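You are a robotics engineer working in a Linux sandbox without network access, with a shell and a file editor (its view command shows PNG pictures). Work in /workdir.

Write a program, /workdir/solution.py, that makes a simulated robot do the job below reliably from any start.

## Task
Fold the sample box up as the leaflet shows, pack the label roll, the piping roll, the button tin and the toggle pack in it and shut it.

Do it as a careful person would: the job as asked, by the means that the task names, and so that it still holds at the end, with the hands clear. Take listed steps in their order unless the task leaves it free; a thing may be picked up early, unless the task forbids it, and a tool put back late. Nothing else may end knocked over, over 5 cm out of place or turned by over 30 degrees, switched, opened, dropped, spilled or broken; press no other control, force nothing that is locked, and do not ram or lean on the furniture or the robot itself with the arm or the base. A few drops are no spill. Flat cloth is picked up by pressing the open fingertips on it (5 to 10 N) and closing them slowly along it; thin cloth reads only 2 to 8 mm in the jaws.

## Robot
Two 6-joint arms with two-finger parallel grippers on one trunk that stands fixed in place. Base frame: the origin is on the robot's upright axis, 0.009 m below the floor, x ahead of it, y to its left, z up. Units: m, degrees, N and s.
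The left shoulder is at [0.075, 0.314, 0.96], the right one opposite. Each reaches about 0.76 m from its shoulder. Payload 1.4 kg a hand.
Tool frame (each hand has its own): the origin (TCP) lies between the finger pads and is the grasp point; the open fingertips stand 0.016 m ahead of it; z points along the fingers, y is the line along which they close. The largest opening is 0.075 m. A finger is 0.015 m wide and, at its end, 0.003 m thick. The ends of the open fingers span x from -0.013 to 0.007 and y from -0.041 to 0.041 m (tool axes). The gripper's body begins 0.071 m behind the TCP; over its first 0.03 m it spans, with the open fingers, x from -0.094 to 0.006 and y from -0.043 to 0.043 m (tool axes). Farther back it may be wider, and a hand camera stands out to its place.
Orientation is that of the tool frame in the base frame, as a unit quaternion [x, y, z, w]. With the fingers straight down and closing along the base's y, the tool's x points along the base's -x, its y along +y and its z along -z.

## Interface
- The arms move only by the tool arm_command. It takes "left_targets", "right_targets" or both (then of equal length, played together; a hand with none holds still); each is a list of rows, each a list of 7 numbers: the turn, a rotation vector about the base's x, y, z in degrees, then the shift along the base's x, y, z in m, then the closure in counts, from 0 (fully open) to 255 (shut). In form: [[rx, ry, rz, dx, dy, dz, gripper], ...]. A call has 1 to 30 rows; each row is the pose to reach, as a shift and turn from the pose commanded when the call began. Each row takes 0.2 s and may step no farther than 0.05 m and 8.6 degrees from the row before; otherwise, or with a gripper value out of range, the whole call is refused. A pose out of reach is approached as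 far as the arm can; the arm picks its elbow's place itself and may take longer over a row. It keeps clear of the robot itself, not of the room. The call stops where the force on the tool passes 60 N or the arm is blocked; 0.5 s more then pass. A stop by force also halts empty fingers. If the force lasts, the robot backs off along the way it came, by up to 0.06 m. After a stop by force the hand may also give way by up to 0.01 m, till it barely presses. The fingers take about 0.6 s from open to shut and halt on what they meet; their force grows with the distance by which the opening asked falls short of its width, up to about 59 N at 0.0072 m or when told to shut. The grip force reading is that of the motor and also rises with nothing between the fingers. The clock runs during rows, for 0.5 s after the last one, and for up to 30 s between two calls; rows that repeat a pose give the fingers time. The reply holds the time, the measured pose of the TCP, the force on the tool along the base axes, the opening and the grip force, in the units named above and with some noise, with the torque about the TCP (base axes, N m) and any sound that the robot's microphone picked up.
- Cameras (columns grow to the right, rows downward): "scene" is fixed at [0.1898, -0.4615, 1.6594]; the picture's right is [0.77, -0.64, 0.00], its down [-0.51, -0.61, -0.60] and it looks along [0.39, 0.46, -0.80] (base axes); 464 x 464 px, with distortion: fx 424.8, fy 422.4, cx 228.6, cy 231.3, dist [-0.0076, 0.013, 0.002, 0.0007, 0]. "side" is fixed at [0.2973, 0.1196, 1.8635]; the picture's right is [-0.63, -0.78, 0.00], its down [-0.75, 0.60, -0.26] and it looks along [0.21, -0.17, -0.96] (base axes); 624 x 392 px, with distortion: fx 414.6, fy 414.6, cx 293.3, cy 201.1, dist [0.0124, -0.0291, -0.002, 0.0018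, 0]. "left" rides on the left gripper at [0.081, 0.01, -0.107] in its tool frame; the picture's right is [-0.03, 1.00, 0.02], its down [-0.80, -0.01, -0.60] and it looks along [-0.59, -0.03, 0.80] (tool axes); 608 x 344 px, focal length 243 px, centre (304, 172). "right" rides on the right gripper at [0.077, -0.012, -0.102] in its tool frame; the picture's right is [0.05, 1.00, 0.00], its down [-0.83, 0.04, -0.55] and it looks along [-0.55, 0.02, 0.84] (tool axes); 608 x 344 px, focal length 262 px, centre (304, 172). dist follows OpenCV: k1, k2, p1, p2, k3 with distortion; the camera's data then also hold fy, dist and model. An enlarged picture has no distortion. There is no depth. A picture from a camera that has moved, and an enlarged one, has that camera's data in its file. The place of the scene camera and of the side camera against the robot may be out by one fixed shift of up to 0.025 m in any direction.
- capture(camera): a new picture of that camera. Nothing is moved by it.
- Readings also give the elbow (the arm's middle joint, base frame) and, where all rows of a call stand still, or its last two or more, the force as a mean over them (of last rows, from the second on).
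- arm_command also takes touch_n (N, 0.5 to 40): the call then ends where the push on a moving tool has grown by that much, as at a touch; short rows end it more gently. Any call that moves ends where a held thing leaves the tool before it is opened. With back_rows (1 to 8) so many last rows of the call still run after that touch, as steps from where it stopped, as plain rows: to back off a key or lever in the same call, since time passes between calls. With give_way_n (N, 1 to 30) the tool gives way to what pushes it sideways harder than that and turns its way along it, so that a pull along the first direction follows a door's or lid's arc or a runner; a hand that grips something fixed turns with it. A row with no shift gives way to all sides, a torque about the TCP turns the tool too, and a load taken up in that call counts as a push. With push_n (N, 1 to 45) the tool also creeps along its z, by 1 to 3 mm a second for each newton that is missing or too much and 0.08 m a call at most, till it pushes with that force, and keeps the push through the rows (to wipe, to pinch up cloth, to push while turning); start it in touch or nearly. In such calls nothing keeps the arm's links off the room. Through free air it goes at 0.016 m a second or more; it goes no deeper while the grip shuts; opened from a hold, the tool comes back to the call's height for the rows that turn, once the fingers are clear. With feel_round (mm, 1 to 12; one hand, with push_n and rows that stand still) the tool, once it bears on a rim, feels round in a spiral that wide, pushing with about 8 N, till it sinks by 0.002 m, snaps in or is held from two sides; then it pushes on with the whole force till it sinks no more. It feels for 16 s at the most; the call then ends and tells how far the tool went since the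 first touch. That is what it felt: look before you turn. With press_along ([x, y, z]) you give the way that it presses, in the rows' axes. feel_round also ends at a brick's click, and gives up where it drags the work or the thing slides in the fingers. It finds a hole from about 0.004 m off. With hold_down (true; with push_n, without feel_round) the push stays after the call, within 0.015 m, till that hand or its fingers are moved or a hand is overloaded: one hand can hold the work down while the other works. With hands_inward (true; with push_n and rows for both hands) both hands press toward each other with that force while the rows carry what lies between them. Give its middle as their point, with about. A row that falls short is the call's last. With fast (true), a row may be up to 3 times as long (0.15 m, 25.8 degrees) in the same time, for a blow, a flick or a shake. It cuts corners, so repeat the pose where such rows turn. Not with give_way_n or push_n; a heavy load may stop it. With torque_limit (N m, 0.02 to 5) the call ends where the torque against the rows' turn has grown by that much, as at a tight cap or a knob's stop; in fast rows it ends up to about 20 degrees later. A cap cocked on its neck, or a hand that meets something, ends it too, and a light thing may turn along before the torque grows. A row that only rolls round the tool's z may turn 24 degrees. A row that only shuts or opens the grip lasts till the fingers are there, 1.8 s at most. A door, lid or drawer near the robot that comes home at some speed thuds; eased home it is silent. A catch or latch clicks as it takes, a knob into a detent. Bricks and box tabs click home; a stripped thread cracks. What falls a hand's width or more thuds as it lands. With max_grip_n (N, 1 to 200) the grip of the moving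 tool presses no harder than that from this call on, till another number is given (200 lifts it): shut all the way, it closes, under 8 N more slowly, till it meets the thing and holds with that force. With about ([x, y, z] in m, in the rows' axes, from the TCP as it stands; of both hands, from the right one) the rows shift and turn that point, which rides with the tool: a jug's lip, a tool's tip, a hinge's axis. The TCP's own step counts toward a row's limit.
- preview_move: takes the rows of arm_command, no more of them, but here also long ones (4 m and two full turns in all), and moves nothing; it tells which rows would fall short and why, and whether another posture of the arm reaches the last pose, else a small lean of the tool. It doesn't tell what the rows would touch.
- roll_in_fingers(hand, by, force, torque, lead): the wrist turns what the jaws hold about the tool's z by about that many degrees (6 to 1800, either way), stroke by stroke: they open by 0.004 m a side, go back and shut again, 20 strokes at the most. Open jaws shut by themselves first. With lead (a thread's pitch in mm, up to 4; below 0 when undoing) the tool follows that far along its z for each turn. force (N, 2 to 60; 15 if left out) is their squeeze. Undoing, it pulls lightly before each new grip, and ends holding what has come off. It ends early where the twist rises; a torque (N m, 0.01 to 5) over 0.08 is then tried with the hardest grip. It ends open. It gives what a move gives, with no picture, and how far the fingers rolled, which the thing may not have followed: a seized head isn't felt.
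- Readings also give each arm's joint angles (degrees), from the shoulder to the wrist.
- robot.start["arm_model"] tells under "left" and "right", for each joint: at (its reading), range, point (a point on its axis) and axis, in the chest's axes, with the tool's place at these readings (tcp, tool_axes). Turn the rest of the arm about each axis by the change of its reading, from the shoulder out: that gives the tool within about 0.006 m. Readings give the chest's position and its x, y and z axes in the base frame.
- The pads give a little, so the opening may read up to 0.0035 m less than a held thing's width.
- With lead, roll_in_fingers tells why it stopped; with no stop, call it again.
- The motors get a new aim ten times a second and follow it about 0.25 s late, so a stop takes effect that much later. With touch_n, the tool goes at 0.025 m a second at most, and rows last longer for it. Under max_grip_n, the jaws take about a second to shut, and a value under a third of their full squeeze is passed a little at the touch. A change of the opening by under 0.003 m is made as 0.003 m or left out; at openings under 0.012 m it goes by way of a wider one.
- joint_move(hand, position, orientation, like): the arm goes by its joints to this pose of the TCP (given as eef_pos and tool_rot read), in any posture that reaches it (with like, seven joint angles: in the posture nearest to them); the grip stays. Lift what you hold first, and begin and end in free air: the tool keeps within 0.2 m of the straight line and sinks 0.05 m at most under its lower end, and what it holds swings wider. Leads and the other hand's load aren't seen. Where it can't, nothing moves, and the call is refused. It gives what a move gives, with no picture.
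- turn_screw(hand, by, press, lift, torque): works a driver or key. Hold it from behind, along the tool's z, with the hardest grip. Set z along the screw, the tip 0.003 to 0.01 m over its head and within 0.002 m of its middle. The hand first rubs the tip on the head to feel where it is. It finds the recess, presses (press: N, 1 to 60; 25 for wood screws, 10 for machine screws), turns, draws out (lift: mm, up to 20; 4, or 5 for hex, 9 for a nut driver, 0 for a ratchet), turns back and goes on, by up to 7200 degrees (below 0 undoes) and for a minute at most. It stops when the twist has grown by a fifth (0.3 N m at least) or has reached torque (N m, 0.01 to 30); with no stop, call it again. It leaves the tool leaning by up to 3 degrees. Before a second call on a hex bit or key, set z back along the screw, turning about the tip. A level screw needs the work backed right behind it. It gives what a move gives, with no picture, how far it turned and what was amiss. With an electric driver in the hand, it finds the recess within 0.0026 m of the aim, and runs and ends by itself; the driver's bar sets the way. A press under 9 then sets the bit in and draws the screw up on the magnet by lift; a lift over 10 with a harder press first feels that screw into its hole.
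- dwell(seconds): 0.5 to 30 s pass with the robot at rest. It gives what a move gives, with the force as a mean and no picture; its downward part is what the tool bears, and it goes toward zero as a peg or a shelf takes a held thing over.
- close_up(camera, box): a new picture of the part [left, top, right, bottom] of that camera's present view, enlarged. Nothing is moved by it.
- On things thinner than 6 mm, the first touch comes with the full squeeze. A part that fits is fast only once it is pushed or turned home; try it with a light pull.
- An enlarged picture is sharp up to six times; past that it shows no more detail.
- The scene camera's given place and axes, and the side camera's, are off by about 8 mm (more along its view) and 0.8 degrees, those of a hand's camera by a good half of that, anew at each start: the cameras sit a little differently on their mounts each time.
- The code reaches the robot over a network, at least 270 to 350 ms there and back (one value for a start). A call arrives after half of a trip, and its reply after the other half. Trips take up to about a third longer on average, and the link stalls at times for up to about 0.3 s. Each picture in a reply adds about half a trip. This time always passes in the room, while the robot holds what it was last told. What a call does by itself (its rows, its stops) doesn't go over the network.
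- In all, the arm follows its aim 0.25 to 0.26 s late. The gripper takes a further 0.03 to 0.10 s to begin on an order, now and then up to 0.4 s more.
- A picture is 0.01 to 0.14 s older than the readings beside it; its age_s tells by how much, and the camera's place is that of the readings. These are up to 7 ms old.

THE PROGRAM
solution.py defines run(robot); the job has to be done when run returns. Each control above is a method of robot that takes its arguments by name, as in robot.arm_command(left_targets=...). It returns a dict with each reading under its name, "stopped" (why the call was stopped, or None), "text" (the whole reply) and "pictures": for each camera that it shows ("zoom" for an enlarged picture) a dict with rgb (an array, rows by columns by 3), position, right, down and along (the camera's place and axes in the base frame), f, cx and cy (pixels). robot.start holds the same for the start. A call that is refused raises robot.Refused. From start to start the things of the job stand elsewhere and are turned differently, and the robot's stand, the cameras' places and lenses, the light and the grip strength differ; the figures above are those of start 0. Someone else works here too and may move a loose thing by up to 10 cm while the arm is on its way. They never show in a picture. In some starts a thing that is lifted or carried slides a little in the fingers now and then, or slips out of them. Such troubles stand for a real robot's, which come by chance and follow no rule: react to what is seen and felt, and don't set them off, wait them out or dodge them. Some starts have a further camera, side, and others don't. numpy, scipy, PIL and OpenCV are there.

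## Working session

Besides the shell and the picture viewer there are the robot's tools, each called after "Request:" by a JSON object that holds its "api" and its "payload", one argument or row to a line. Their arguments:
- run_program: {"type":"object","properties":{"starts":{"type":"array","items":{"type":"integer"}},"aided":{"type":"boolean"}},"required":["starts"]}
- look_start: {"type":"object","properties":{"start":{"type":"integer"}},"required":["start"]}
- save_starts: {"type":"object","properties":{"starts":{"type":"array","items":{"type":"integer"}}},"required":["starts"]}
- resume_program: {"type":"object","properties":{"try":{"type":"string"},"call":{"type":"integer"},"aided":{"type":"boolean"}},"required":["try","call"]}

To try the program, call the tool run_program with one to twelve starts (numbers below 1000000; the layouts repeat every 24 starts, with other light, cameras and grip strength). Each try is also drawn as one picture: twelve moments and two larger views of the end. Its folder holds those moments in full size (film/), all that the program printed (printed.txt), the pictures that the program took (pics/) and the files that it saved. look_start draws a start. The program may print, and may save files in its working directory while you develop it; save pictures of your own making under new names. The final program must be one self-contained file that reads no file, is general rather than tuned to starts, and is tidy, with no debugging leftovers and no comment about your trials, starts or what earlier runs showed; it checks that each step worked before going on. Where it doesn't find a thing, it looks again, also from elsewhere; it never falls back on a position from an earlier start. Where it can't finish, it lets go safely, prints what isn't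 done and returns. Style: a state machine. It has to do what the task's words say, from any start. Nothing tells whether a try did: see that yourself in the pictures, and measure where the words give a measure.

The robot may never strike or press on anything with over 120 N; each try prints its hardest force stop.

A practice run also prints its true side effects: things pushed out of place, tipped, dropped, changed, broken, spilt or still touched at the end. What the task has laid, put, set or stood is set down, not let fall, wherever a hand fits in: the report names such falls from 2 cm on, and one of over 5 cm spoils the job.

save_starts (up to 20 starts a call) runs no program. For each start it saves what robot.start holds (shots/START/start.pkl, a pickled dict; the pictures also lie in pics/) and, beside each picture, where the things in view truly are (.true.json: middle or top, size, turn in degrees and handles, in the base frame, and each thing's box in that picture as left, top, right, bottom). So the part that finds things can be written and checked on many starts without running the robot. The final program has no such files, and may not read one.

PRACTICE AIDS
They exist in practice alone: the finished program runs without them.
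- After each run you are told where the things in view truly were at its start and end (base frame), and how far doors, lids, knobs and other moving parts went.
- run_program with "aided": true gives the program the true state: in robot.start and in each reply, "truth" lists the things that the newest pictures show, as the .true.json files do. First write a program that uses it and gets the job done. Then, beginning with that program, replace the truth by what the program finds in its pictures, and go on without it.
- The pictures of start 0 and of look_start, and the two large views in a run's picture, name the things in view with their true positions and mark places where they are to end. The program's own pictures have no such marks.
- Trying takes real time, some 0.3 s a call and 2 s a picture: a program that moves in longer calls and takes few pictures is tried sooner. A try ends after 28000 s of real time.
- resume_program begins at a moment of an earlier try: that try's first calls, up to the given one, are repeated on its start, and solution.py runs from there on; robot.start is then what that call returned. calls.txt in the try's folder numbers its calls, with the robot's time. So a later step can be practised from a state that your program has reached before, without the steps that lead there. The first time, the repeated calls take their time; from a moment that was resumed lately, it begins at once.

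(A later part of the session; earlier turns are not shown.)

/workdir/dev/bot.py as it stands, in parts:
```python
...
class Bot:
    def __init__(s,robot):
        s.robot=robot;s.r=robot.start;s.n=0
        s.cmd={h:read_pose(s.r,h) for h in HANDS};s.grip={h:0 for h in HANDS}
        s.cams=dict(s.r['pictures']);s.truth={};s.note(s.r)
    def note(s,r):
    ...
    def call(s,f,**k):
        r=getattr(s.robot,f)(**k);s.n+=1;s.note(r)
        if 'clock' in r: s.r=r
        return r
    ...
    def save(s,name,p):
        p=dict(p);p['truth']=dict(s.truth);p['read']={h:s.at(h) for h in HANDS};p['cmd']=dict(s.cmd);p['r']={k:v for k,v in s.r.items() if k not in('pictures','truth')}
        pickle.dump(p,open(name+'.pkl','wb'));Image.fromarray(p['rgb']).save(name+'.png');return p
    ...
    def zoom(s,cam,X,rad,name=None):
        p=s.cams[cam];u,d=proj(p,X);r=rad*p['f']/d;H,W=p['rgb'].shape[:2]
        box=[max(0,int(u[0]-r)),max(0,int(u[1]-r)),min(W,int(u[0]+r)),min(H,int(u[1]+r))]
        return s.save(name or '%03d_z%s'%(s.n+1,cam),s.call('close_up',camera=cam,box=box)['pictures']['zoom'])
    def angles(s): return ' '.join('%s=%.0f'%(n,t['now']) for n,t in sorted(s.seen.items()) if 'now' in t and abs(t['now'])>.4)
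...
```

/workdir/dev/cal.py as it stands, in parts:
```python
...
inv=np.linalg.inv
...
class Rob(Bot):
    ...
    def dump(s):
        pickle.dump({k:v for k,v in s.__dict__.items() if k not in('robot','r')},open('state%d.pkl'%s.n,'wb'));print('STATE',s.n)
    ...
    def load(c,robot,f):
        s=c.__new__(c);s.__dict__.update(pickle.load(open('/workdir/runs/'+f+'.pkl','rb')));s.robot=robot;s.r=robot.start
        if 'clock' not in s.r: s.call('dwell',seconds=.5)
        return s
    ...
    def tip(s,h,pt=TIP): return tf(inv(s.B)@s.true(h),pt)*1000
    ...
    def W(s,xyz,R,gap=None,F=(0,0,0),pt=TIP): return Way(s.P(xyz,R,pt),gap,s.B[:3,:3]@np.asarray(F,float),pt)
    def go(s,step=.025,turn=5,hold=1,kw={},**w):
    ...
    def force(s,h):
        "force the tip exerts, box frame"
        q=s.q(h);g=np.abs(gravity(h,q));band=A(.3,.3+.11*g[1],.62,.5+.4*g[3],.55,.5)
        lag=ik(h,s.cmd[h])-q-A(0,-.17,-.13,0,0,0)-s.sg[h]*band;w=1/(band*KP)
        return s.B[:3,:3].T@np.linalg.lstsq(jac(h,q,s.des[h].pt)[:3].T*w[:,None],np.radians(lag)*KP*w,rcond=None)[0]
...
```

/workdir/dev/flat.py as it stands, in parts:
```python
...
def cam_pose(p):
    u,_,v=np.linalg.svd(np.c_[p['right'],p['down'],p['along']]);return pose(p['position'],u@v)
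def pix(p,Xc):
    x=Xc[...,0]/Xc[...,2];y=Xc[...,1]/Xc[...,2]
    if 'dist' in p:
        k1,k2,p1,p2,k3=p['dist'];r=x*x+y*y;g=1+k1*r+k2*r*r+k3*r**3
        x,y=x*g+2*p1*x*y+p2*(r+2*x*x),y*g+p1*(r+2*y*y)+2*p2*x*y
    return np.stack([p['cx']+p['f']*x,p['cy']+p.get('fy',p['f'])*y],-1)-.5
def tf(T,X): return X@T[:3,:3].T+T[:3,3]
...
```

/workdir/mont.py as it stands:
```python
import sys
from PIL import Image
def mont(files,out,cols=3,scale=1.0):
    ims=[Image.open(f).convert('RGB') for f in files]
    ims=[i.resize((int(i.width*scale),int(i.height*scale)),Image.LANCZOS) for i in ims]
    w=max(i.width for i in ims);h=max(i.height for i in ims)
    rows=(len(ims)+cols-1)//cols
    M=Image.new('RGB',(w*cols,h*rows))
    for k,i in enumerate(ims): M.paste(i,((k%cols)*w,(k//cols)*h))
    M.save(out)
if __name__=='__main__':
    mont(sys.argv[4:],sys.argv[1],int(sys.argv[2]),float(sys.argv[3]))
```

```bash
cd /workdir && cat dev/flat.py dev/cal.py && cat solution.py && ls runs
```

```text
import cv2
from bot import *
from scipy.ndimage import map_coordinates,gaussian_filter1d
HALF=[(0,-169),(30.5,-169),(31.5,-171.5),(64,-171.5),(65,-169),(81.2,-169),(84,-125.2),(84,-118.6),(88.3,-118.6),(88.3,-76),(86.5,-71.7),(86.5,-68.3),(90,-68.3),(90,-126.7),(122,-126.7),(132,-107.4),(132,-68.3),(133.9,-68.3),
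(133.9,68.3),(132,68.3),(132,102.5),(122,121.5),(90,121.5),(90,68.3),(86.6,68.3),(86.6,118.3),(83,118.3),(83,125),(91,127.5),(99,133),(107,143),(121,167),(121,229),(83,243),(83,251.5),(77,251.5),(65.5,289.7),(0,289.7)]
SLOT=[(29.3,-67),(29.3,-62.3),(66.3,-62.3),(66.3,-67),(29.3,-67)]
OUT=np.array(HALF+[(-x,y) for x,y in HALF[-2:0:-1]],float)/1000
def samples():
    P=[];N=[];I=[]
    k=0
    for L in (HALF,SLOT):
        for a,b in zip(L[:-1],L[1:]):
            a=np.array(a,float);b=np.array(b,float);l=np.linalg.norm(b-a);k+=1
            if l<7: continue
            if abs(a[0]-b[0])<.1 and 86<a[0]<91: continue
            d=(b-a)/l
            for t in np.linspace(2.5,l-2.5,max(1,int(l/3))):
                for s in(1,-1):
                    p=a+d*t;P.append((s*p[0],p[1],1.5));N.append((s*d[1],-d[0],0));I.append(k)
    return np.array(P)/1000,np.array(N),np.array(I)
EP,EN,EI=samples()
def cam_pose(p):
    u,_,v=np.linalg.svd(np.c_[p['right'],p['down'],p['along']]);return pose(p['position'],u@v)
def pix(p,Xc):
    x=Xc[...,0]/Xc[...,2];y=Xc[...,1]/Xc[...,2]
    if 'dist' in p:
        k1,k2,p1,p2,k3=p['dist'];r=x*x+y*y;g=1+k1*r+k2*r*r+k3*r**3
        x,y=x*g+2*p1*x*y+p2*(r+2*x*x),y*g+p1*(r+2*y*y)+2*p2*x*y
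    return np.stack([p['cx']+p['f']*x,p['cy']+p.get('fy',p['f'])*y],-1)-.5
def tf(T,X): return X@T[:3,:3].T+T[:3,3]
def cardness(rgb):
    f=rgb.astype('f4');c=f[...,0]-f[...,1]
    return c
def finger_mask(rgb):
    f=rgb.astype('f4');m=(f.max(2)<95).astype('u1')
    m=cv2.morphologyEx(m,cv2.MORPH_OPEN,np.ones((4,4),'u1'))
    n,l=cv2.connectedComponents(m);ids=np.unique(l[-3]);m=np.isin(l,ids[ids>0])
    return cv2.dilate(m.astype('u1'),np.ones((9,9),'u1'))>0
def fit_flat(p,M,ranges=(40,30,20,12,8,5,3,3),prior=(.02,.1),mask=None):
    """M: box in camera"""
    c=cardness(p['rgb']);H,W=c.shape;M0=M.copy()
    for rg in ranges:
        X=tf(M,EP);u=pix(p,X);tn=pix(p,tf(M,EP+1e-4*np.cross([0,0,1],EN)))-u;tn/=np.linalg.norm(tn,axis=1)[:,None]
        n=np.c_[tn[:,1],-tn[:,0]];n*=np.sign(((pix(p,tf(M,EP+1e-4*EN))-u)*n).sum(1))[:,None]
        ts=np.arange(-rg-2,rg+2.1,.5);U=u[:,None]+ts[None,:,None]*n[:,None]
        v=map_coordinates(c,[U[...,1],U[...,0]],order=1,mode='nearest')
        g=-gaussian_filter1d(v,2,axis=1,order=1)*2
        bad=(U[...,0]<2)|(U[...,0]>W-3)|(U[...,1]<2)|(U[...,1]>H-3)
        if mask is not None: bad|=map_coordinates(mask,[U[...,1],U[...,0]],order=0)
        g[bad]=0;g[:,:3]=0;g[:,-3:]=0
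        k=np.clip(np.argmax(g*np.exp(-.5*(ts/rg)**2),1),1,len(ts)-2);i=np.arange(len(k))
        a,b,d=g[i,k-1],g[i,k],g[i,k+1];ok=(b>4)&(a>0)&(d>0)&(X[:,2]>.02)
        t=ts[k]+.5*np.clip(.5*(a-d)/np.minimum(a-2*b+d,-1e-6),-1,1);tg=u+t[:,None]*n
        for it in range(4):
            X=tf(M,EP[ok]);u=pix(p,X);r=((tg[ok]-u)*n[ok]).sum(1)
            J=np.stack([((pix(p,X+1e-6*(np.eye(3)[j] if j<3 else np.cross(np.eye(3)[j-3],X)))-u)*n[ok]).sum(1)/1e-6 for j in range(6)],1)
            w=1/(1+(r/(rg/5))**2)**1.5/(rg/5)**2
            D=M@np.linalg.inv(M0);e=np.r_[D[:3,3],np.radians(rv(D[:3,:3]))];L=np.diag(1/np.repeat(prior,3)**2)
            Hs=J.T@(J*w[:,None]);dx=np.linalg.solve(Hs+L,J.T@(w*r)-L@e)
            M=pose(dx[:3],Ro.from_rotvec(dx[3:]).as_matrix())@M
    mmpp=1e-4/np.abs(((pix(p,tf(M,EP+1e-4*EN))-pix(p,tf(M,EP)))*n).sum(1))[ok]
    return M,dict(n=int((abs(r)<1).sum()),N=len(r),rms=np.median(abs(r)),cov=np.linalg.inv(Hs+L),H=Hs,res=r*mmpp*1000,idx=EI[ok],r=r)
def draw(p,M):
    im=p['rgb'].copy();X=tf(M,EP)
    for u in pix(p,X[X[:,2]>.02]): cv2.circle(im,tuple(np.round(np.clip(u,-99,9999)).astype(int)),1,(255,0,255),-1)
    return im
def find_tips(p,mount,gap):
    """pixels of both fingertips; mount: camera in tool"""
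    M=np.linalg.inv(mount);g=p['rgb'].astype('f4').max(2);out=[]
    for s in(-1,1):
        P=A(.006,s*(gap/2+.0013),.016)
        xs=np.arange(-.016,.016,1e-4);zs=np.arange(-.04,.035,2e-4)
        X=P+zs[:,None,None]*A(0,0,1)+xs[None,:,None]*A(0,1,0)
        U=pix(p,tf(M,X)).astype('f4');im=cv2.remap(g,U[...,0],U[...,1],cv2.INTER_CUBIC)
        lo,hi=np.percentile(im[:20],8),np.median(im[-150:])
        for it in range(2):
            m=cv2.morphologyEx((im<(lo+hi)/2).astype('u1'),cv2.MORPH_OPEN,cv2.getStructuringElement(cv2.MORPH_ELLIPSE,(11,11)))
            n,l,st,_=cv2.connectedComponentsWithStats(m);ids=[i for i in np.unique(l[0]) if i]
            if not ids: return None
            m=l==max(ids,key=lambda i:st[i,4]);top=np.nonzero(m.any(1))[0].max()
            if top<60 or top>len(zs)-20: return None
            c=np.nonzero(m[top-25:top-8])[1].mean();w=m[top-25:top-8].sum()/17
            lo=np.median(im[top-55:top-25][m[top-55:top-25]]);a=im[top-20:top+18,max(0,int(c)-35):int(c)+35];hi=np.percentile(a,65)
        if not 15<w<62: return None
        rows=np.arange(top-110,top-20);gr=s*gaussian_filter1d(im,5,axis=1,order=1);e=[]
        for r in rows:
            k=np.nonzero(m[r])[0][-1 if s>0 else 0];a=max(0,k-10);e.append(a+np.argmax(gr[r,a:k+11]))
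        e=np.array(e);k=np.ones(len(e),bool)
        for it in range(3): co=np.polyfit(rows[k]-(top-65),e[k],1);k=abs(np.polyval(co,rows-(top-65))-e)<6-1.5*it
        if k.mean()<.7: return None
        out.append(pix(p,tf(M,P+A(0,xs[0]+co[1]*1e-4-s*.003,zs[top]))))
    return np.array(out)
def mount_shift(p,mount,gap,tips,half=.0019):
    Am=[];bm=[]
    for s,u in zip((-1,1),tips):
        d=unit(mount[:3,:3]@A((u[0]+.5-p['cx'])/p['f'],(u[1]+.5-p['cy'])/p['f'],1));Q=np.eye(3)-np.outer(d,d)
        Am.append(Q);bm.append(Q@(A(.006,s*(gap/2+half),.016)-mount[:3,3]))
    x=np.linalg.lstsq(np.vstack(Am),np.hstack(bm),rcond=None)[0]
    return x,(Am[0]@x-bm[0])
from flat import *
inv=np.linalg.inv
def se(x): return pose(x[:3],Ro.from_rotvec(x[3:]).as_matrix())
def skew(v): return np.array([[0,-v[2],v[1]],[v[2],0,-v[0]],[-v[1],v[0],0]])
def diff(a,b): return np.r_[a[:3,3]-b[:3,3],np.radians(rv(a[:3,:3]@b[:3,:3].T))]
def plus(T,e): return pose(T[:3,3]+e[:3],Ro.from_rotvec(e[3:]).as_matrix()@T[:3,:3])
class Cal:
    """Gaussian process for true-minus-read tool pose"""
    def __init__(s,h): s.h=h;s.X=[];s.Y=[];s.N=[];s.w=None
    def feat(s,T):
        q=ik(s.h,T);_,p,a=fk(s.h,q,True);J=np.r_[np.cross(a,T[:3,3]-p).T,a.T]*np.pi/180
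        Jb=np.eye(6);Jb[:3,3:]=-skew(T[:3,3]-p[0])
        F=np.hstack([J*A(1,1,1,2,2,2),J*gravity(s.h,q)*A(0,.1,.2,1,2,0),Jb*A(.003,.003,.003,.005,.005,.005)])
        return q,J,F,T
    def k(s,a,b):
        d=a[0]-b[0];K=a[2]@b[2].T+(a[1]*(A(.15,.15,.15,.3,.3,.3)**2*np.exp(-.5*(d/30)**2)))@b[1].T
        return K
    def add(s,Tread,Ttrue,cov=None):
        f=s.feat(Tread);s.X.append(f);s.Y.append(diff(Ttrue,Tread));s.N.append(np.diag(A(.0005,.0005,.0005,.004,.004,.004)**2)+(0 if cov is None else cov))
        n=len(s.X);K=np.block([[s.k(a,b)+(s.N[i] if i==j else 0) for j,b in enumerate(s.X)] for i,a in enumerate(s.X)])
        s.w=np.linalg.solve(K,np.hstack(s.Y)).reshape(n,6)
    def err(s,T):
        if s.w is None: return np.zeros(6)
        f=s.feat(T);return sum(s.k(f,x)@w for x,w in zip(s.X,s.w))
    def true(s,T): return plus(T,s.err(T))
    def read(s,T): return plus(T,-s.err(plus(T,-s.err(T))))
TIP=A(.001,0,.016)
from collections import namedtuple
Way=namedtuple('Way','T gap F pt')
KP=A(80,80,80,10,10,10)
def cnt(gap): return 255*(1-gap/75)
class Rob(Bot):
    def __init__(s,robot):
        super().__init__(robot);s.cal={h:Cal(h) for h in HANDS};s.shift={h:np.zeros(3) for h in HANDS};s.bias={h:np.zeros(6) for h in HANDS}
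        s.mount={h:inv(s.at(h))@cam_pose(s.cams[h]) for h in HANDS if h in s.cams}
        if 'sample box' in s.truth: s.B=true_box(s.seen,True)
    def dump(s):
        pickle.dump({k:v for k,v in s.__dict__.items() if k not in('robot','r')},open('state%d.pkl'%s.n,'wb'));print('STATE',s.n)
    @classmethod
    def load(c,robot,f):
        s=c.__new__(c);s.__dict__.update(pickle.load(open('/workdir/runs/'+f+'.pkl','rb')));s.robot=robot;s.r=robot.start
        if 'clock' not in s.r: s.call('dwell',seconds=.5)
        return s
    def true(s,h): return s.cal[h].true(s.at(h))
    def tip(s,h,pt=TIP): return tf(inv(s.B)@s.true(h),pt)*1000
    def tips(s,h):
        p=s.cap(h);gap=s.r[h+'_finger_gap'];t=find_tips(p,s.mount[h],gap)
        s.shift[h]=mount_shift(p,s.mount[h],gap,t)[0];print('shift',h,s.shift[h]*1000);return p
    def look(s,h,p=None):
        p=p or s.cap(h);Tr=cam_pose(p)@inv(s.mount[h]);m=pose(s.shift[h])@s.mount[h]
        T0=s.cal[h].true(Tr)
        M,inf=fit_flat(p,inv(T0@m)@s.B,mask=finger_mask(p['rgb']),**({} if s.cal[h].w is None else dict(ranges=(20,12,8,5,3,3),prior=(.005,.02))))
        C=s.B@inv(M);T=C@inv(m)
        G=np.zeros((6,6));G[:3,:3]=G[3:,3:]=C[:3,:3];G[:3,3:]=-skew(T[:3,3]-C[:3,3])@C[:3,:3];cov=G@inf['cov']@G.T*9
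        s.cal[h].add(Tr,T,cov);print('   look',h,inf['n'],inf['N'],'innov',(T-T0)[:3,3]*1000,'sd',np.sqrt(np.diag(cov))[:3]*1000,'tip',tf(inv(s.B)@T,TIP)*1000)
    def P(s,xyz,R,pt=TIP):
        "tool pose with point pt at xyz (mm, box frame)"
        return s.B@pose(np.asarray(xyz)/1000-R@pt,R)
    def q(s,h): return ik(h,s.at(h))
    def ff(s,h,W,sg):
        q=ik(h,W.T);g=np.abs(gravity(h,q));band=A(.3,.3+.11*g[1],.62,.5+.4*g[3],.55,.5)
        return fk(h,q+sg*band+A(0,-.17,-.13,0,0,0)+np.degrees(jac(h,q,W.pt)[:3].T@W.F/KP)),cnt(W.gap)
    def W(s,xyz,R,gap=None,F=(0,0,0),pt=TIP): return Way(s.P(xyz,R,pt),gap,s.B[:3,:3]@np.asarray(F,float),pt)
    def go(s,step=.025,turn=5,hold=1,kw={},**w):
        if not hasattr(s,'des'): s.des={h:Way(s.at(h),75,np.zeros(3),TIP) for h in HANDS};s.sg={h:np.zeros(6) for h in HANDS}
        w={h:(v if isinstance(v,list) else [v]) for h,v in w.items()};path={h:[s.des[h]] for h in w}
        for k in range(max(len(v) for v in w.values())):
            cur={h:path[h][-1] for h in w};nx={}
            for h,v in w.items():
                e=v[min(k,len(v)-1)];nx[h]=Way(s.cal[h].read(e.T),cur[h].gap if e.gap is None else e.gap,e.F,e.pt)
            n=max(int(np.ceil(max(np.linalg.norm(nx[h].T[:3,3]-cur[h].T[:3,3])/step,np.linalg.norm(rv(nx[h].T[:3,:3]@cur[h].T[:3,:3].T))/turn,np.linalg.norm(nx[h].F-cur[h].F)/2.5,1e-6))) for h in w)
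            for h in w:
                a,b=cur[h],nx[h];path[h]+=[Way(blend(a.T,b.T,t),a.gap+(b.gap-a.gap)*t,a.F+(b.F-a.F)*t,b.pt) for t in np.arange(1,n+1)/n]
        rows={}
        for h,P in path.items():
            Q=np.array([ik(h,e.T) for e in P]);Q[0]=s.q(h);rows[h]=[];mm=[margin(h,e.T) for e in P]
            if min(mm)<0: print('  !reach',h,int(np.argmin(mm)),len(mm),Q[int(np.argmin(mm))]);raise SystemExit
            ref=Q[0].copy();sg=np.zeros(6)
            for i in range(1,len(P)):
                d=Q[i]-ref;mv=abs(d)>.1;sg[mv]=np.sign(d[mv]);ref[mv]=Q[i][mv];rows[h].append(s.ff(h,P[i],sg))
            s.des[h]=P[-1];s.sg[h]=sg
        out={h:[] for h in w};cur={h:(s.cmd[h],s.grip[h]) for h in w}
        for i in range(len(P)-1):
            n=max(int(np.ceil(max(np.linalg.norm((rows[h][i][0]-cur[h][0])[:3,3])/.049,np.linalg.norm(rv(rows[h][i][0][:3,:3]@cur[h][0][:3,:3].T))/7.5,1e-6))) for h in w)
            for h in w: out[h]+=[(blend(cur[h][0],rows[h][i][0],t),rows[h][i][1]) for t in np.arange(1,n+1)/n];cur[h]=rows[h][i]
        return s.play({h:v+[v[-1]]*hold for h,v in out.items()},**kw)
    def force(s,h):
        "force the tip exerts, box frame"
        q=s.q(h);g=np.abs(gravity(h,q));band=A(.3,.3+.11*g[1],.62,.5+.4*g[3],.55,.5)
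        lag=ik(h,s.cmd[h])-q-A(0,-.17,-.13,0,0,0)-s.sg[h]*band;w=1/(band*KP)
        return s.B[:3,:3].T@np.linalg.lstsq(jac(h,q,s.des[h].pt)[:3].T*w[:,None],np.radians(lag)*KP*w,rcond=None)[0]
    def rep(s,tag='',cam=None):
        if cam: s.cap(cam)
        b=s.truth.get('sample box',{})
        print('[%d]'%s.n,tag,'|',s.angles(),'| box',tf(inv(s.B),np.array(b['centre']))*1000,b.get('yaw'),b.get('tilt'),*['| %s %s F%s'%(h[0],s.tip(h,s.des[h].pt),s.force(h)) for h in HANDS])
import sys;sys.path.insert(0,'/workdir/dev')
from cal import *
def run(robot):
    sys.stdout=open('log.txt','w',1)
    b=Rob.load(robot,'010_start2/state11')
    RL=rot([0,1,0],-22)@aim([0,0,-1],[0,-1,0]);G=30;F=A(.001,G/2000,.016)
    b.go(left=[b.W([-136,0,0],RL,pt=F),b.W([-142,0,12],RL,pt=F)])
    RR=rot([0,1,0],45)@aim([0,0,-1],[0,-1,0])
    b.go(right=[b.W([60,0,10],RR),b.W([10,0,10],RR)]);b.go(step=.005,right=[b.W([10,0,1],RR),b.W([10,0,0],RR,F=(0,0,-18))])
    def arc(a,r,fr,ft,o=0):
        c,s=np.cos(np.radians(a)),np.sin(np.radians(a))
        return b.W([-86.5-r*c-o*s,0,r*s-o*c],RL,F=(fr*c+ft*s,0,-fr*s+ft*c),pt=F)
    def st(t): print(b.n,t,'%5.1f %s%s'%(b.truth['left side']['now'],b.tip('left',F)[[0,2]],b.force('left')[[0,2]]),b.truth['sample box']['tilt'],b.angles())
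    G=0;F=A(.001,-.002,.016);RL=aim([0,0,-1],[0,-1,0])
    b.go(left=b.W([-141,0,10],RL,G,pt=F))
    b.go(step=.004,left=[b.W([-141,0,-1.5],RL,F=(0,0,-1.5),pt=F),b.W([-134,0,-1.5],RL,F=(6,0,-1.5),pt=F),b.W([-134,0,-1.5],RL,F=(7,0,-3),pt=F)])
    for a,fr in ((0,11),(6,11),(12,11),(18,11),(24,11),(30,10),(38,9),(46,8),(55,7)):
        b.go(step=.003,left=arc(a,45,fr,min(.24*a,4),1),right=b.W([10,0,0],RR,F=(-4,0,-20)));st(a)
        if a>10 and b.truth['left side']['now']<2: return
    b.dump()
    RL=rot([0,1,0],-30)@aim([0,0,-1],[0,-1,0])
    b.go(step=.003,left=arc(65,38,1,4,1.5));st('lean')
    last=60
    for top,dw in((60,0),(90,0),(90,10),(115,0),(140,0),(165,0),(165,10)):
        for a in range(top-15*((top-last)//15),top+1,15):
            b.go(step=.005,left=arc(a,38,0,4,2));st(a)
        if dw: b.call('dwell',seconds=dw);st('held')
        b.go(step=.008,left=[arc(a,38,0,0,2) for a in list(range(top,25,-15))+[20]]);st('released')
        b.call('dwell',seconds=8);st('8s later')
        if b.truth['left side']['now']<5: return
        pass;last=int(max(30,b.truth['left side']['now']))
    b.dump()
002_start0
003_start0
004_start2
005_start10
005_start2
006_start2
007_start10
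007_start2
008_start2
009_start2
010_start2
011_start2
012_start2
013_start2
014_start2
```

View /workdir/start0/pics/000_scene.png

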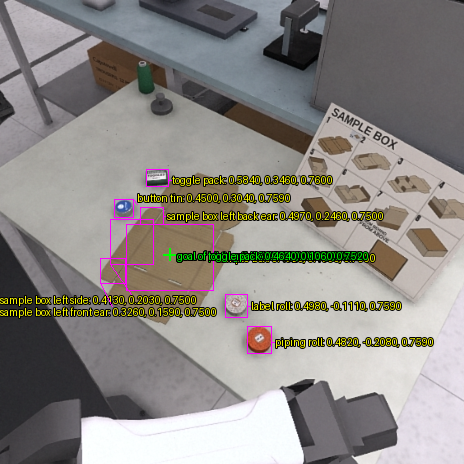

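```bash
cd /workdir && cat runs/014_start2/log.txt | cut -c1-150 | head -40; ls runs/014_start2 runs/010_start2 v; cat runs/010_start2/calls.txt | cut -c1-120 | head -14
```

```text
17 0   0.0 [-130.2   -1.1][10.9 -0.7] 0 
18 6   0.1 [-129.6    1. ][10.7  0.1] 0 
19 12   5.1 [-129.2    5.3][10.8  1.1] 0 left side=5
20 18   9.6 [-128.2    9.4][10.9  1.7] 0 left side=10
21 24  11.7 [-128.1   11.2][10.7  1.2] 0 left side=12
22 30  13.4 [-127.7   12.5][9.6 1.8] 0 left side=13
23 38  19.7 [-126.7   17.2][8.8 0.8] 0 left side=20
24 46  26.0 [-124.8   21.6][8.1 0.1] 0 left side=26
25 55  41.7 [-118.8   30.1][ 7.7 -3.2] 0 left side=42
STATE 25
26 lean  32.8 [-123.3   28.1][ 9.7 -0.4] 0 left side=33
27 60  32.5 [-123.5   26.6][8.  2.2] 0 left side=32
28 released  10.4 [-132.4    8.2][ 3.4 -1. ] 0 left side=10
29 8s later  10.3 [-132.4    8.1][ 3.3 -1. ] 0 left side=10
30 30  19.9 [-128.7   18.5][6.  0.7] 0 left side=20
31 45  32.5 [-123.9   27.9][ 7.9 -1.4] 0 left side=32
32 60  39.1 [-120.2   32.2][10.4 -3.7] 0 left side=39
33 75  40.4 [-119.1   31.6][11.9 -5.1] 0 left side=40
34 90  55.7 [-109.9   39.6][14. -8.] 0 left side=56
35 released  13.5 [-131.8   10.5][ 5.  -3.9] 0 left side=14
36 8s later  13.3 [-131.8   10.3][ 4.9 -3.8] 0 left side=13
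37 30  28.2 [-125.8   24.4][ 7.4 -2. ] 0 left side=28
38 45  53.5 [-113.2   40. ][ 8.  -3.5] 0 left side=54
39 60  80.2 [-93.9  49.2][ 3.7 -1.9] 0 left side=80
40 75  90.2 [-85.7  48.8][ 3.4 -2.1] 0 left side=90
41 90 100.7 [-77.   48.3][ 3.  -1.7] 0 left side=101
42 held 100.9 [-76.9  48.2][ 2.6 -1.2] 0 left side=101
43 released  16.1 [-131.    12.8][ 6.1 -6.4] 0 left side=16
44 8s later  15.2 [-131.1   12.1][ 5.9 -6.1] 0 left side=15
45 40  45.5 [-117.8   36. ][ 6.6 -1.2] 0 left side=46
46 55  76.5 [-96.7  48.6][ 3.4 -1.3] 0 left side=76
47 70  88.2 [-87.4  48.9][ 2.5 -0.8] 0 left side=88
48 85  96.7 [-80.6  48.6][ 2.9 -1.3] 0 left side=97
49 100 107.6 [-71.4  46.6][ 2.2 -1.1] 0 left side=108
50 115 119.3 [-62.8  42.7][ 1.8 -1.5] 0 left side=119
51 released  15.2 [-131.3   12.1][ 7.2 -8. ] 0 left side=15
52 8s later  14.9 [-131.4   11.9][ 6.8 -7.4] 0 left side=15
53 35  33.1 [-123.9   28. ][ 7.3 -1.5] 0 left side=33
54 50  68.1 [-103.1   45.9][ 4.7 -1.5] 0 left side=68
55 65  84.6 [-90.3  48.5][ 3.2 -1.7] 0 left side=85
runs/010_start2:
002_left.pkl
002_left.png
003_right.pkl
003_right.png
005_left.pkl
005_left.png
006_right.pkl
006_right.png
011_left.pkl
011_left.png
013_left.pkl
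013_left.png
015_left.pkl
015_left.png
017_left.pkl
017_left.png
019_left.pkl
019_left.png
021_left.pkl
021_left.png
023_left.pkl
023_left.png
025_left.pkl
025_left.png
027_left.pkl
027_left.png
029_left.pkl
029_left.png
031_left.pkl
031_left.png
calls.txt
film
film.png
log.txt
pics
printed.txt
solution.py
state11.pkl
state31.pkl

runs/014_start2:
calls.txt
film
film.png
log.txt
pics
printed.txt
solution.py
state25.pkl
state87.pkl

v:
a.png
b.png
blank.png
1 2.5 s arm_command
2 2.8 s capture
3 3.5 s capture
4 5.7 s arm_command
5 6.1 s capture
6 6.7 s capture
7 10.1 s arm_command
8 11.7 s arm_command
9 13.4 s arm_command
10 14.9 s arm_command
11 15.2 s capture
12 17.2 s arm_command
13 17.6 s capture
14 19.3 s arm_command
```

```bash
cd /workdir && cat > solution.py <<'EOF'
import sys;sys.path.insert(0,'/workdir/dev')
from cal import *
def run(robot):
    sys.stdout=open('log.txt','w',1)
    b=Rob.load(robot,'014_start2/state25')
    F=A(.001,-.002,.016);RL=aim([0,0,-1],[0,-1,0])
    def arc(a,r,fr,ft,o=0):
        c,s=np.cos(np.radians(a)),np.sin(np.radians(a))
        return b.W([-86.5-r*c-o*s,0,r*s-o*c],RL,F=(fr*c+ft*s,0,-fr*s+ft*c),pt=F)
    def st(t): print(b.n,t,'t=%.1f %5.1f %s%s'%(b.r['clock'],b.truth['left side']['now'],b.tip('left',F)[[0,2]],b.force('left')[[0,2]]),b.truth['sample box']['tilt'],b.angles())
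    def rel(a):
        b.go(step=.008,left=[arc(a,48,0,0),arc(a,70,0,0)]);st('released')
        b.call('dwell',seconds=3);st('later');b.call('dwell',seconds=20);st('later')
    b.go(step=.003,left=arc(60,45,6,4,1));st(60)
    rel(b.truth['left side']['now'])
    for top,dw in ((90,0),(90,20),(110,0),(130,0),(150,0),(170,0),(170,20)):
        a0=b.truth['left side']['now']
        RL=rot([0,1,0],-50)@aim([0,0,-1],[0,-1,0])
        b.go(left=[b.W([-150,0,70],RL,pt=F),b.W([-150,0,max(3,20*np.sin(np.radians(a0)))],RL,pt=F)])
        ws=[]
        for a in np.linspace(a0,top,8):
            RL=rot([0,1,0],-50+np.clip(a-70,0,50))@aim([0,0,-1],[0,-1,0]);ws.append(arc(a,35,0,4,2))
        b.go(step=.005,left=ws);st(top)
        if dw: b.call('dwell',seconds=dw);st('held')
        a=b.truth['left side']['now']
        b.go(step=.008,left=[arc(a-15,38,0,0),arc(a-30,70,0,0)]);st('released')
        b.call('dwell',seconds=3);st('later');b.call('dwell',seconds=20);st('later')
    b.dump()
EOF
```

```text
(no output)
```

Request:
{"api": "resume_program", "payload": {
  "try": "014_start2",
  "call": 25,
  "aided": true
}}

```text
start 2: the program ran to its end; ended at 372 s after 43 calls; force stops 0; side effects: trim box is still touched; picture: runs/015_start2/film.png
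truly, at the start (base frame, m): sample box middle [0.395, -0.072, 0.741], turned -75.0 degrees; label roll middle [0.477, 0.178, 0.75]; sample box inside top [0.397, -0.071, 0.742], turned -75.0 degrees; piping roll middle [0.305, 0.258, 0.75]; button tin middle [0.242, -0.261, 0.749], turned 76.0 degrees; toggle pack middle [0.202, -0.356, 0.749], turned -4.0 degrees; sample box right front ear middle [0.33, -0.203, 0.741], turned to -0.0 degrees (shut 90.0, open 0.0); sample box right side middle [0.424, -0.178, 0.741], turned to 0.0 degrees (shut 90.0, open 0.0); sample box wall top middle [0.277, -0.103, 0.741], turned to -0.0 degrees (shut 90.0, open 0.0); sample box inner wall middle [0.252, -0.11, 0.741], turned to 0.0 degrees (shut 90.0, open 0.0); sample box front wall middle [0.303, -0.096, 0.741], turned to -0.0 degrees (shut 90.0, open 0.0); sample box left front ear middle [0.273, 0.01, 0.741], turned to -0.0 degrees (shut 90.0, open 0.0); sample box left side middle [0.367, 0.035, 0.741], turned to 0.0 degrees (shut 90.0, open 0.0); sample box right back ear middle [0.515, -0.153, 0.741], turned to 0.0 degrees (shut 90.0, open 0.0); sample box left back ear middle [0.459, 0.059, 0.741], turned to 0.0 degrees (shut 90.0, open 0.0); sample box back wall middle [0.487, -0.047, 0.741], turned to -0.0 degrees (shut 90.0, open 0.0)
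truly, at the end (base frame, m): sample box middle [0.395, -0.07, 0.741], turned -75.0 degrees; label roll middle [0.477, 0.178, 0.75]; sample box inside top [0.397, -0.069, 0.742], turned -75.0 degrees; piping roll middle [0.305, 0.258, 0.75]; button tin middle [0.242, -0.261, 0.749], turned 76.0 degrees; toggle pack middle [0.202, -0.356, 0.749], turned -4.0 degrees; sample box left side middle [0.369, 0.024, 0.762], turned to 63.3 degrees (shut 90.0, open 0.0); sample box right side middle [0.424, -0.176, 0.741], turned to 0.0 degrees (shut 90.0, open 0.0); sample box front wall middle [0.303, -0.095, 0.741], turned to -0.0 degrees (shut 90.0, open 0.0); sample box back wall middle [0.487, -0.045, 0.741], turned to 0.0 degrees (shut 90.0, open 0.0); sample box left back ear middle [0.46, 0.051, 0.761], turned to -6.3 degrees (shut 90.0, open 0.0); sample box left front ear middle [0.275, 0.001, 0.761], turned to -6.2 degrees (shut 90.0, open 0.0); sample box wall top middle [0.277, -0.102, 0.741], turned to -0.0 degrees (shut 90.0, open 0.0); sample box right back ear middle [0.515, -0.151, 0.741], turned to 0.0 degrees (shut 90.0, open 0.0); sample box right front ear middle [0.33, -0.202, 0.741], turned to -0.0 degrees (shut 90.0, open 0.0); sample box inner wall middle [0.252, -0.109, 0.741], turned to 0.0 degrees (shut 90.0, open 0.0)
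truly, parts that move: sample box right front ear turns from 90 (shut) to 0 (open) degrees: -0 at the start, -0 to -0 on the way, -0 at the end; sample box right side turns from 90 (shut) to 0 (open) degrees: 0 at the start, 0 to 0 on the way, 0 at the end; sample box wall top turns from 90 (shut) to 0 (open) degrees: -0 at the start, -0 to -0 on the way, -0 at the end; sample box inner wall turns from 90 (shut) to 0 (open) degrees: 0 at the start, 0 to 0 on the way, 0 at the end; sample box front wall turns from 90 (shut) to 0 (open) degrees: -0 at the start, -0 to -0 on the way, -0 at the end; sample box left front ear turns from 90 (shut) to 0 (open) degrees: -0 at the start, -18.3 to -0 on the way, -6.2 at the end; sample box left side turns from 90 (shut) to 0 (open) degrees: 0 at the start, 0 to 143.2 on the way, 63.3 at the end; sample box right back ear turns from 90 (shut) to 0 (open) degrees: 0 at the start, 0 to 0 on the way, 0 at the end
```

```bash
cd /workdir && cat $(./last)/log.txt | cut -c1-150
```

```text
26 60 t=42.9  46.8 [-116.    32.9][ 7. -3.] 0 left side=47
27 released t=45.1  19.8 [-132.7   51.4][ 0.  -1.2] 0 left side=20
28 later t=48.9  19.8 [-132.9   51.4][-0.  -0.6] 0 left side=20
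29 later t=69.7  19.8 [-132.9   51.4][-0.  -0.6] 0 left side=20
31 90 t=78.9  92.0 [-85.2  37.1][3.4 0. ] 0 left side=92
32 released t=81.3  46.9 [-119.2   61.7][ 0.4 -0.1] 0 left side=47
33 later t=85.2  46.9 [-119.4   61.7][ 0.3 -0. ] 0 left side=47
34 later t=106.0  46.9 [-119.5   61.7][ 0.4 -0.1] 0 left side=47
36 90 t=113.2  98.3 [-81.6  39.4][ 3.3 -1.3] 0 left side=98
37 held t=134.0  98.3 [-81.6  39.4][ 3.2 -1.2] 0 left side=98
38 released t=136.5  57.2 [-111.6   65.1][-0.5  1.2] 0 left side=57
39 later t=140.3  57.2 [-112.3   64.6][-0.7  1.6] 0 left side=57
40 later t=161.1  57.2 [-112.3   64.6][-0.7  1.6] 0 left side=57
42 110 t=169.1 119.8 [-66.9  35.8][ 2.1 -1.1] 0 left side=120
43 released t=171.5  64.3 [-86.4  70.6][-0.4  1. ] 0 left side=64
44 later t=175.3  64.3 [-86.4  70.6][-0.4  1.1] 0 left side=64
45 later t=196.2  64.3 [-86.4  70.6][-0.4  1.1] 0 left side=64
47 130 t=205.4  64.3 [-49.3  23.8][ 0.2 -0.3] 0 left side=64
48 released t=208.7  49.9 [-143.3   39. ][-0.3  0.8] 0 left side=50
49 later t=212.5  49.9 [-143.4   38.9][-0.3  0.8] 0 left side=50
50 later t=233.3  49.9 [-143.4   38.9][-0.3  0.8] 0 left side=50
52 150 t=243.5  64.3 [-51.1  10.7][0.1 0.6] 0 left side=64
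53 released t=247.0  49.9 [-143.1   39.6][ 0.1 -1.7] 0 left side=50
54 later t=250.8  49.9 [-143.1   39.6][ 0.1 -1.6] 0 left side=50
55 later t=271.7  49.9 [-143.2   39.6][ 0.1 -1.6] 0 left side=50
58 170 t=283.9 143.2 [-48.4  24.4][ 2.1 -9.3] 0 left back ear=-18 left front ear=-18 left side=143
59 released t=286.5  80.2 [-61.5  62.8][0.3 0.9] 0 left back ear=-6 left front ear=-6 left side=80
60 later t=290.4  80.2 [-61.6  63.6][0.4 0.7] 0 left back ear=-6 left front ear=-6 left side=80
61 later t=311.2  80.2 [-61.5  63.7][0.4 0.6] 0 left back ear=-6 left front ear=-6 left side=80
64 170 t=322.7  80.2 [-51.9  -1. ][-0.4 -0.5] 0 left back ear=-6 left front ear=-6 left side=80
65 held t=343.5  80.2 [-51.9  -1.1][-0.5 -0.4] 0 left back ear=-6 left front ear=-6 left side=80
66 released t=347.2  63.3 [-126.4   53.9][-0.5 -0.6] 0 left back ear=-6 left front ear=-6 left side=63
67 later t=351.0  63.3 [-126.8   53.8][-0.4 -0.9] 0 left back ear=-6 left front ear=-6 left side=63
68 later t=371.9  63.3 [-126.8   53.8][-0.4 -0.9] 0 left back ear=-6 left front ear=-6 left side=63
STATE 68
```

```bash
cd /workdir
cat > dev/top.py <<'EOF'
import sys;sys.path.insert(0,'/workdir/dev')
from cal import *
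import json,glob
def top(p,z,res=.003,x=(0,1.0),y=(-.6,.6)):
    xs=np.arange(x[1],x[0],-res);ys=np.arange(y[1],y[0],-res)
    X=np.stack(np.broadcast_arrays(xs[:,None],ys[None],z),-1)
    U=pix(p,tf(inv(cam_pose(p)),X)).astype('f4')
    return cv2.remap(p['rgb'],U[...,0],U[...,1],cv2.INTER_LINEAR)
if __name__=='__main__':
    ims=[]
    for s in range(12):
        st=pickle.load(open(f'/workdir/shots/{s}/start.pkl','rb'))
        ps=st['pictures'];best=None
        for c in('scene','side'):
            if c in ps:
                im=top(ps[c],.742);sc=(im[150:300,80:320].max(2)>100).mean()
                if best is None or sc>best[0]: best=(sc,im)
        im=best[1].copy()
        for xx in(.2,.3,.4,.6): cv2.line(im,(0,int((1-xx)/.003)),(400,int((1-xx)/.003)),(255,0,0) if xx==.2 else (0,0,255),1)
        cv2.line(im,(200,0),(200,333),(0,0,255),1);cv2.putText(im,str(s),(5,20),0,.7,(255,255,0),2);ims.append(im)
    Image.fromarray(np.vstack([np.hstack(ims[i:i+4]) for i in(0,4,8)])).save('/workdir/v/a.png')
EOF
python3 dev/top.py
```

```text
(no output)
```

View /workdir/v/a.png

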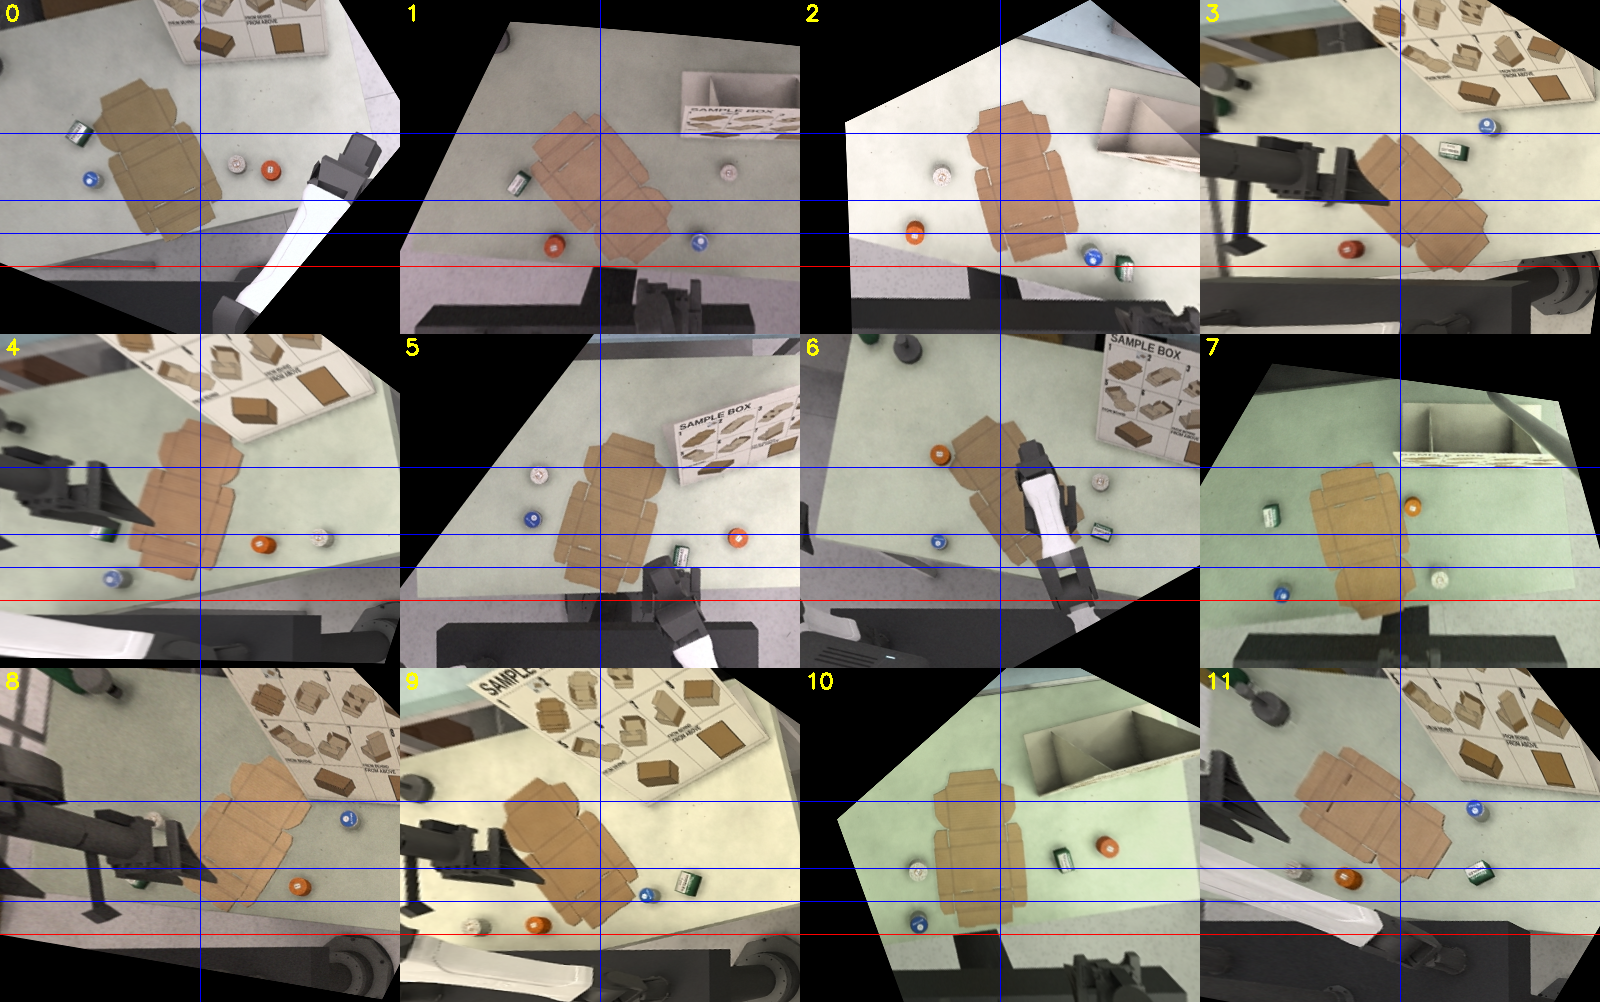

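```bash
cd /workdir && cat > solution.py <<'EOF'
import sys;sys.path.insert(0,'/workdir/dev')
from cal import *
def run(robot):
    sys.stdout=open('log.txt','w',1)
    b=Rob.load(robot,'015_start2/state68')
    F=A(.001,-.002,.016);RL=rot([0,1,0],-30)@aim([0,0,-1],[0,-1,0])
    def arc(a,r,fr,ft,o=0):
        c,s=np.cos(np.radians(a)),np.sin(np.radians(a))
        return b.W([-86.5-r*c-o*s,0,r*s-o*c],RL,F=(fr*c+ft*s,0,-fr*s+ft*c),pt=F)
    def st(t): print(b.n,t,'t=%.1f %5.1f %s%s'%(b.r['clock'],b.truth['left side']['now'],b.tip('left',F)[[0,2]],b.force('left')[[0,2]]),b.truth['sample box']['tilt'],b.angles())
    for top,dw in ((150,0),(150,5),(150,30),(150,120),(175,0)):
        a0=b.truth['left side']['now']
        b.go(left=[b.W([-130,0,70],RL,pt=F),b.W([-130,0,25],RL,pt=F)])
        b.go(step=.005,left=[arc(a,27,1,3,2) for a in np.linspace(a0,top,8)]);st(top)
        for i in range(0,dw,30): b.call('dwell',seconds=min(dw,30));st('held')
        a=b.truth['left side']['now']
        b.go(step=.008,left=[arc(a,30,0,0,2) for a in np.linspace(a-10,55,6)]);st('released')
    RL=aim([0,0,-1],[0,-1,0])
    b.go(left=b.W([-130,0,70],RL,75));b.cap('left','a')
    RL=aim([0,0,-1],[-.7,-.7,0])
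    b.go(left=b.W([-90,-20,130],RL,75));b.cap('left','b');b.zoom('left',tf(b.B,A(-.086,-.07,.02)),.07,'c')
    b.cap('right','d')
    b.dump()
EOF
```

```text
(no output)
```

Request:
{"api": "resume_program", "payload": {
  "try": "015_start2",
  "call": 68,
  "aided": true
}}

```text
start 2: the program ran to its end; ended at 587 s after 27 calls; force stops 0; side effects: trim box is still touched; picture: runs/016_start2/film.png
truly, at the start (base frame, m): sample box middle [0.395, -0.072, 0.741], turned -75.0 degrees; label roll middle [0.477, 0.178, 0.75]; sample box inside top [0.397, -0.071, 0.742], turned -75.0 degrees; piping roll middle [0.305, 0.258, 0.75]; button tin middle [0.242, -0.261, 0.749], turned 76.0 degrees; toggle pack middle [0.202, -0.356, 0.749], turned -4.0 degrees; sample box right front ear middle [0.33, -0.203, 0.741], turned to -0.0 degrees (shut 90.0, open 0.0); sample box right side middle [0.424, -0.178, 0.741], turned to 0.0 degrees (shut 90.0, open 0.0); sample box wall top middle [0.277, -0.103, 0.741], turned to -0.0 degrees (shut 90.0, open 0.0); sample box inner wall middle [0.252, -0.11, 0.741], turned to 0.0 degrees (shut 90.0, open 0.0); sample box front wall middle [0.303, -0.096, 0.741], turned to -0.0 degrees (shut 90.0, open 0.0); sample box left front ear middle [0.273, 0.01, 0.741], turned to -0.0 degrees (shut 90.0, open 0.0); sample box left side middle [0.367, 0.035, 0.741], turned to 0.0 degrees (shut 90.0, open 0.0); sample box right back ear middle [0.515, -0.153, 0.741], turned to 0.0 degrees (shut 90.0, open 0.0); sample box left back ear middle [0.459, 0.059, 0.741], turned to 0.0 degrees (shut 90.0, open 0.0); sample box back wall middle [0.487, -0.047, 0.741], turned to -0.0 degrees (shut 90.0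, open 0.0)
truly, at the end (base frame, m): sample box middle [0.395, -0.07, 0.741], turned -75.0 degrees; label roll middle [0.477, 0.178, 0.75]; sample box inside top [0.397, -0.069, 0.742], turned -75.0 degrees; piping roll middle [0.305, 0.258, 0.75]; button tin middle [0.242, -0.261, 0.749], turned 76.0 degrees; toggle pack middle [0.202, -0.356, 0.749], turned -4.0 degrees; sample box right side middle [0.424, -0.176, 0.741], turned to 0.0 degrees (shut 90.0, open 0.0); sample box front wall middle [0.303, -0.095, 0.741], turned to -0.0 degrees (shut 90.0, open 0.0); sample box back wall middle [0.487, -0.045, 0.741], turned to 0.0 degrees (shut 90.0, open 0.0); sample box left side middle [0.371, 0.017, 0.764], turned to 82.5 degrees (shut 90.0, open 0.0); sample box wall top middle [0.277, -0.102, 0.741], turned to -0.0 degrees (shut 90.0, open 0.0); sample box right back ear middle [0.515, -0.151, 0.741], turned to 0.0 degrees (shut 90.0, open 0.0); sample box right front ear middle [0.33, -0.202, 0.741], turned to -0.0 degrees (shut 90.0, open 0.0); sample box left front ear middle [0.277, -0.006, 0.764], turned to -6.7 degrees (shut 90.0, open 0.0); sample box left back ear middle [0.462, 0.045, 0.764], turned to -6.7 degrees (shut 90.0, open 0.0); sample box inner wall middle [0.252, -0.109, 0.741], turned to 0.0 degrees (shut 90.0, open 0.0)
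truly, parts that move: sample box right front ear turns from 90 (shut) to 0 (open) degrees: -0 at the start, -0 to -0 on the way, -0 at the end; sample box right side turns from 90 (shut) to 0 (open) degrees: 0 at the start, 0 to 0 on the way, 0 at the end; sample box wall top turns from 90 (shut) to 0 (open) degrees: -0 at the start, -0 to -0 on the way, -0 at the end; sample box inner wall turns from 90 (shut) to 0 (open) degrees: 0 at the start, 0 to 0 on the way, 0 at the end; sample box front wall turns from 90 (shut) to 0 (open) degrees: -0 at the start, -0 to -0 on the way, -0 at the end; sample box left front ear turns from 90 (shut) to 0 (open) degrees: -0 at the start, -18.5 to -0 on the way, -6.7 at the end; sample box left side turns from 90 (shut) to 0 (open) degrees: 0 at the start, 0 to 143.2 on the way, 82.5 at the end; sample box right back ear turns from 90 (shut) to 0 (open) degrees: 0 at the start, 0 to 0 on the way, 0 at the end
```

```bash
cd /workdir && cat $(./last)/log.txt | cut -c1-150; cd $(./last); python3 /workdir/mont.py /workdir/v/a.png 2 1 a.png b.png c.png d.png; python3 -c "
from PIL import Image;print(Image.open('c.png').size)"
```

```text
70 150 t=379.6 138.0 [-70.5  16.6][ 3.5 -5.4] 0 left back ear=-9 left front ear=-9 left side=138
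71 released t=382.0  80.2 [-105.3   23.7][0.2 0.5] 0 left back ear=-7 left front ear=-7 left side=80
73 150 t=388.2 138.2 [-70.4  16.7][ 3.6 -5.7] 0 left back ear=-9 left front ear=-9 left side=138
74 held t=394.0 138.6 [-70.3  16.6][ 3.4 -5.6] 0 left back ear=-10 left front ear=-10 left side=139
75 released t=396.5  80.3 [-105.3   23.8][0.4 0.1] 0 left back ear=-7 left front ear=-7 left side=80
77 150 t=402.7 137.7 [-72.5  15.1][ 3.9 -5.7] 0 left back ear=-8 left front ear=-8 left side=138
78 held t=433.5 138.2 [-72.5  14.9][ 4.  -5.6] 0 left back ear=-10 left front ear=-10 left side=138
79 released t=436.0  80.3 [-105.4   23.3][ 0.6 -0.2] 0 left back ear=-7 left front ear=-7 left side=80
81 150 t=442.1 138.4 [-69.6  17. ][ 3.1 -4.9] 0 left back ear=-9 left front ear=-9 left side=138
82 held t=472.9 139.2 [-69.4  16.8][ 2.9 -4.9] 0 left back ear=-12 left front ear=-12 left side=139
83 held t=503.8 139.2 [-69.3  16.7][ 2.9 -4.9] 0 left back ear=-12 left front ear=-12 left side=139
84 held t=534.6 139.2 [-69.3  16.7][ 2.9 -4.9] 0 left back ear=-12 left front ear=-12 left side=139
85 held t=565.4 139.2 [-69.3  16.7][ 2.9 -4.9] 0 left back ear=-12 left front ear=-12 left side=139
86 released t=567.9  80.9 [-105.7   23.1][ 0.5 -0.1] 0 left back ear=-6 left front ear=-6 left side=81
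88 175 t=575.4 143.0 [-70.6  12.5][ 6.  -8.5] 0 left back ear=-18 left front ear=-18 left side=143
89 released t=579.1  82.5 [-104.9   24. ][-0.5  1. ] 0 left back ear=-7 left front ear=-7 left side=82
STATE 95
(608, 344)
```

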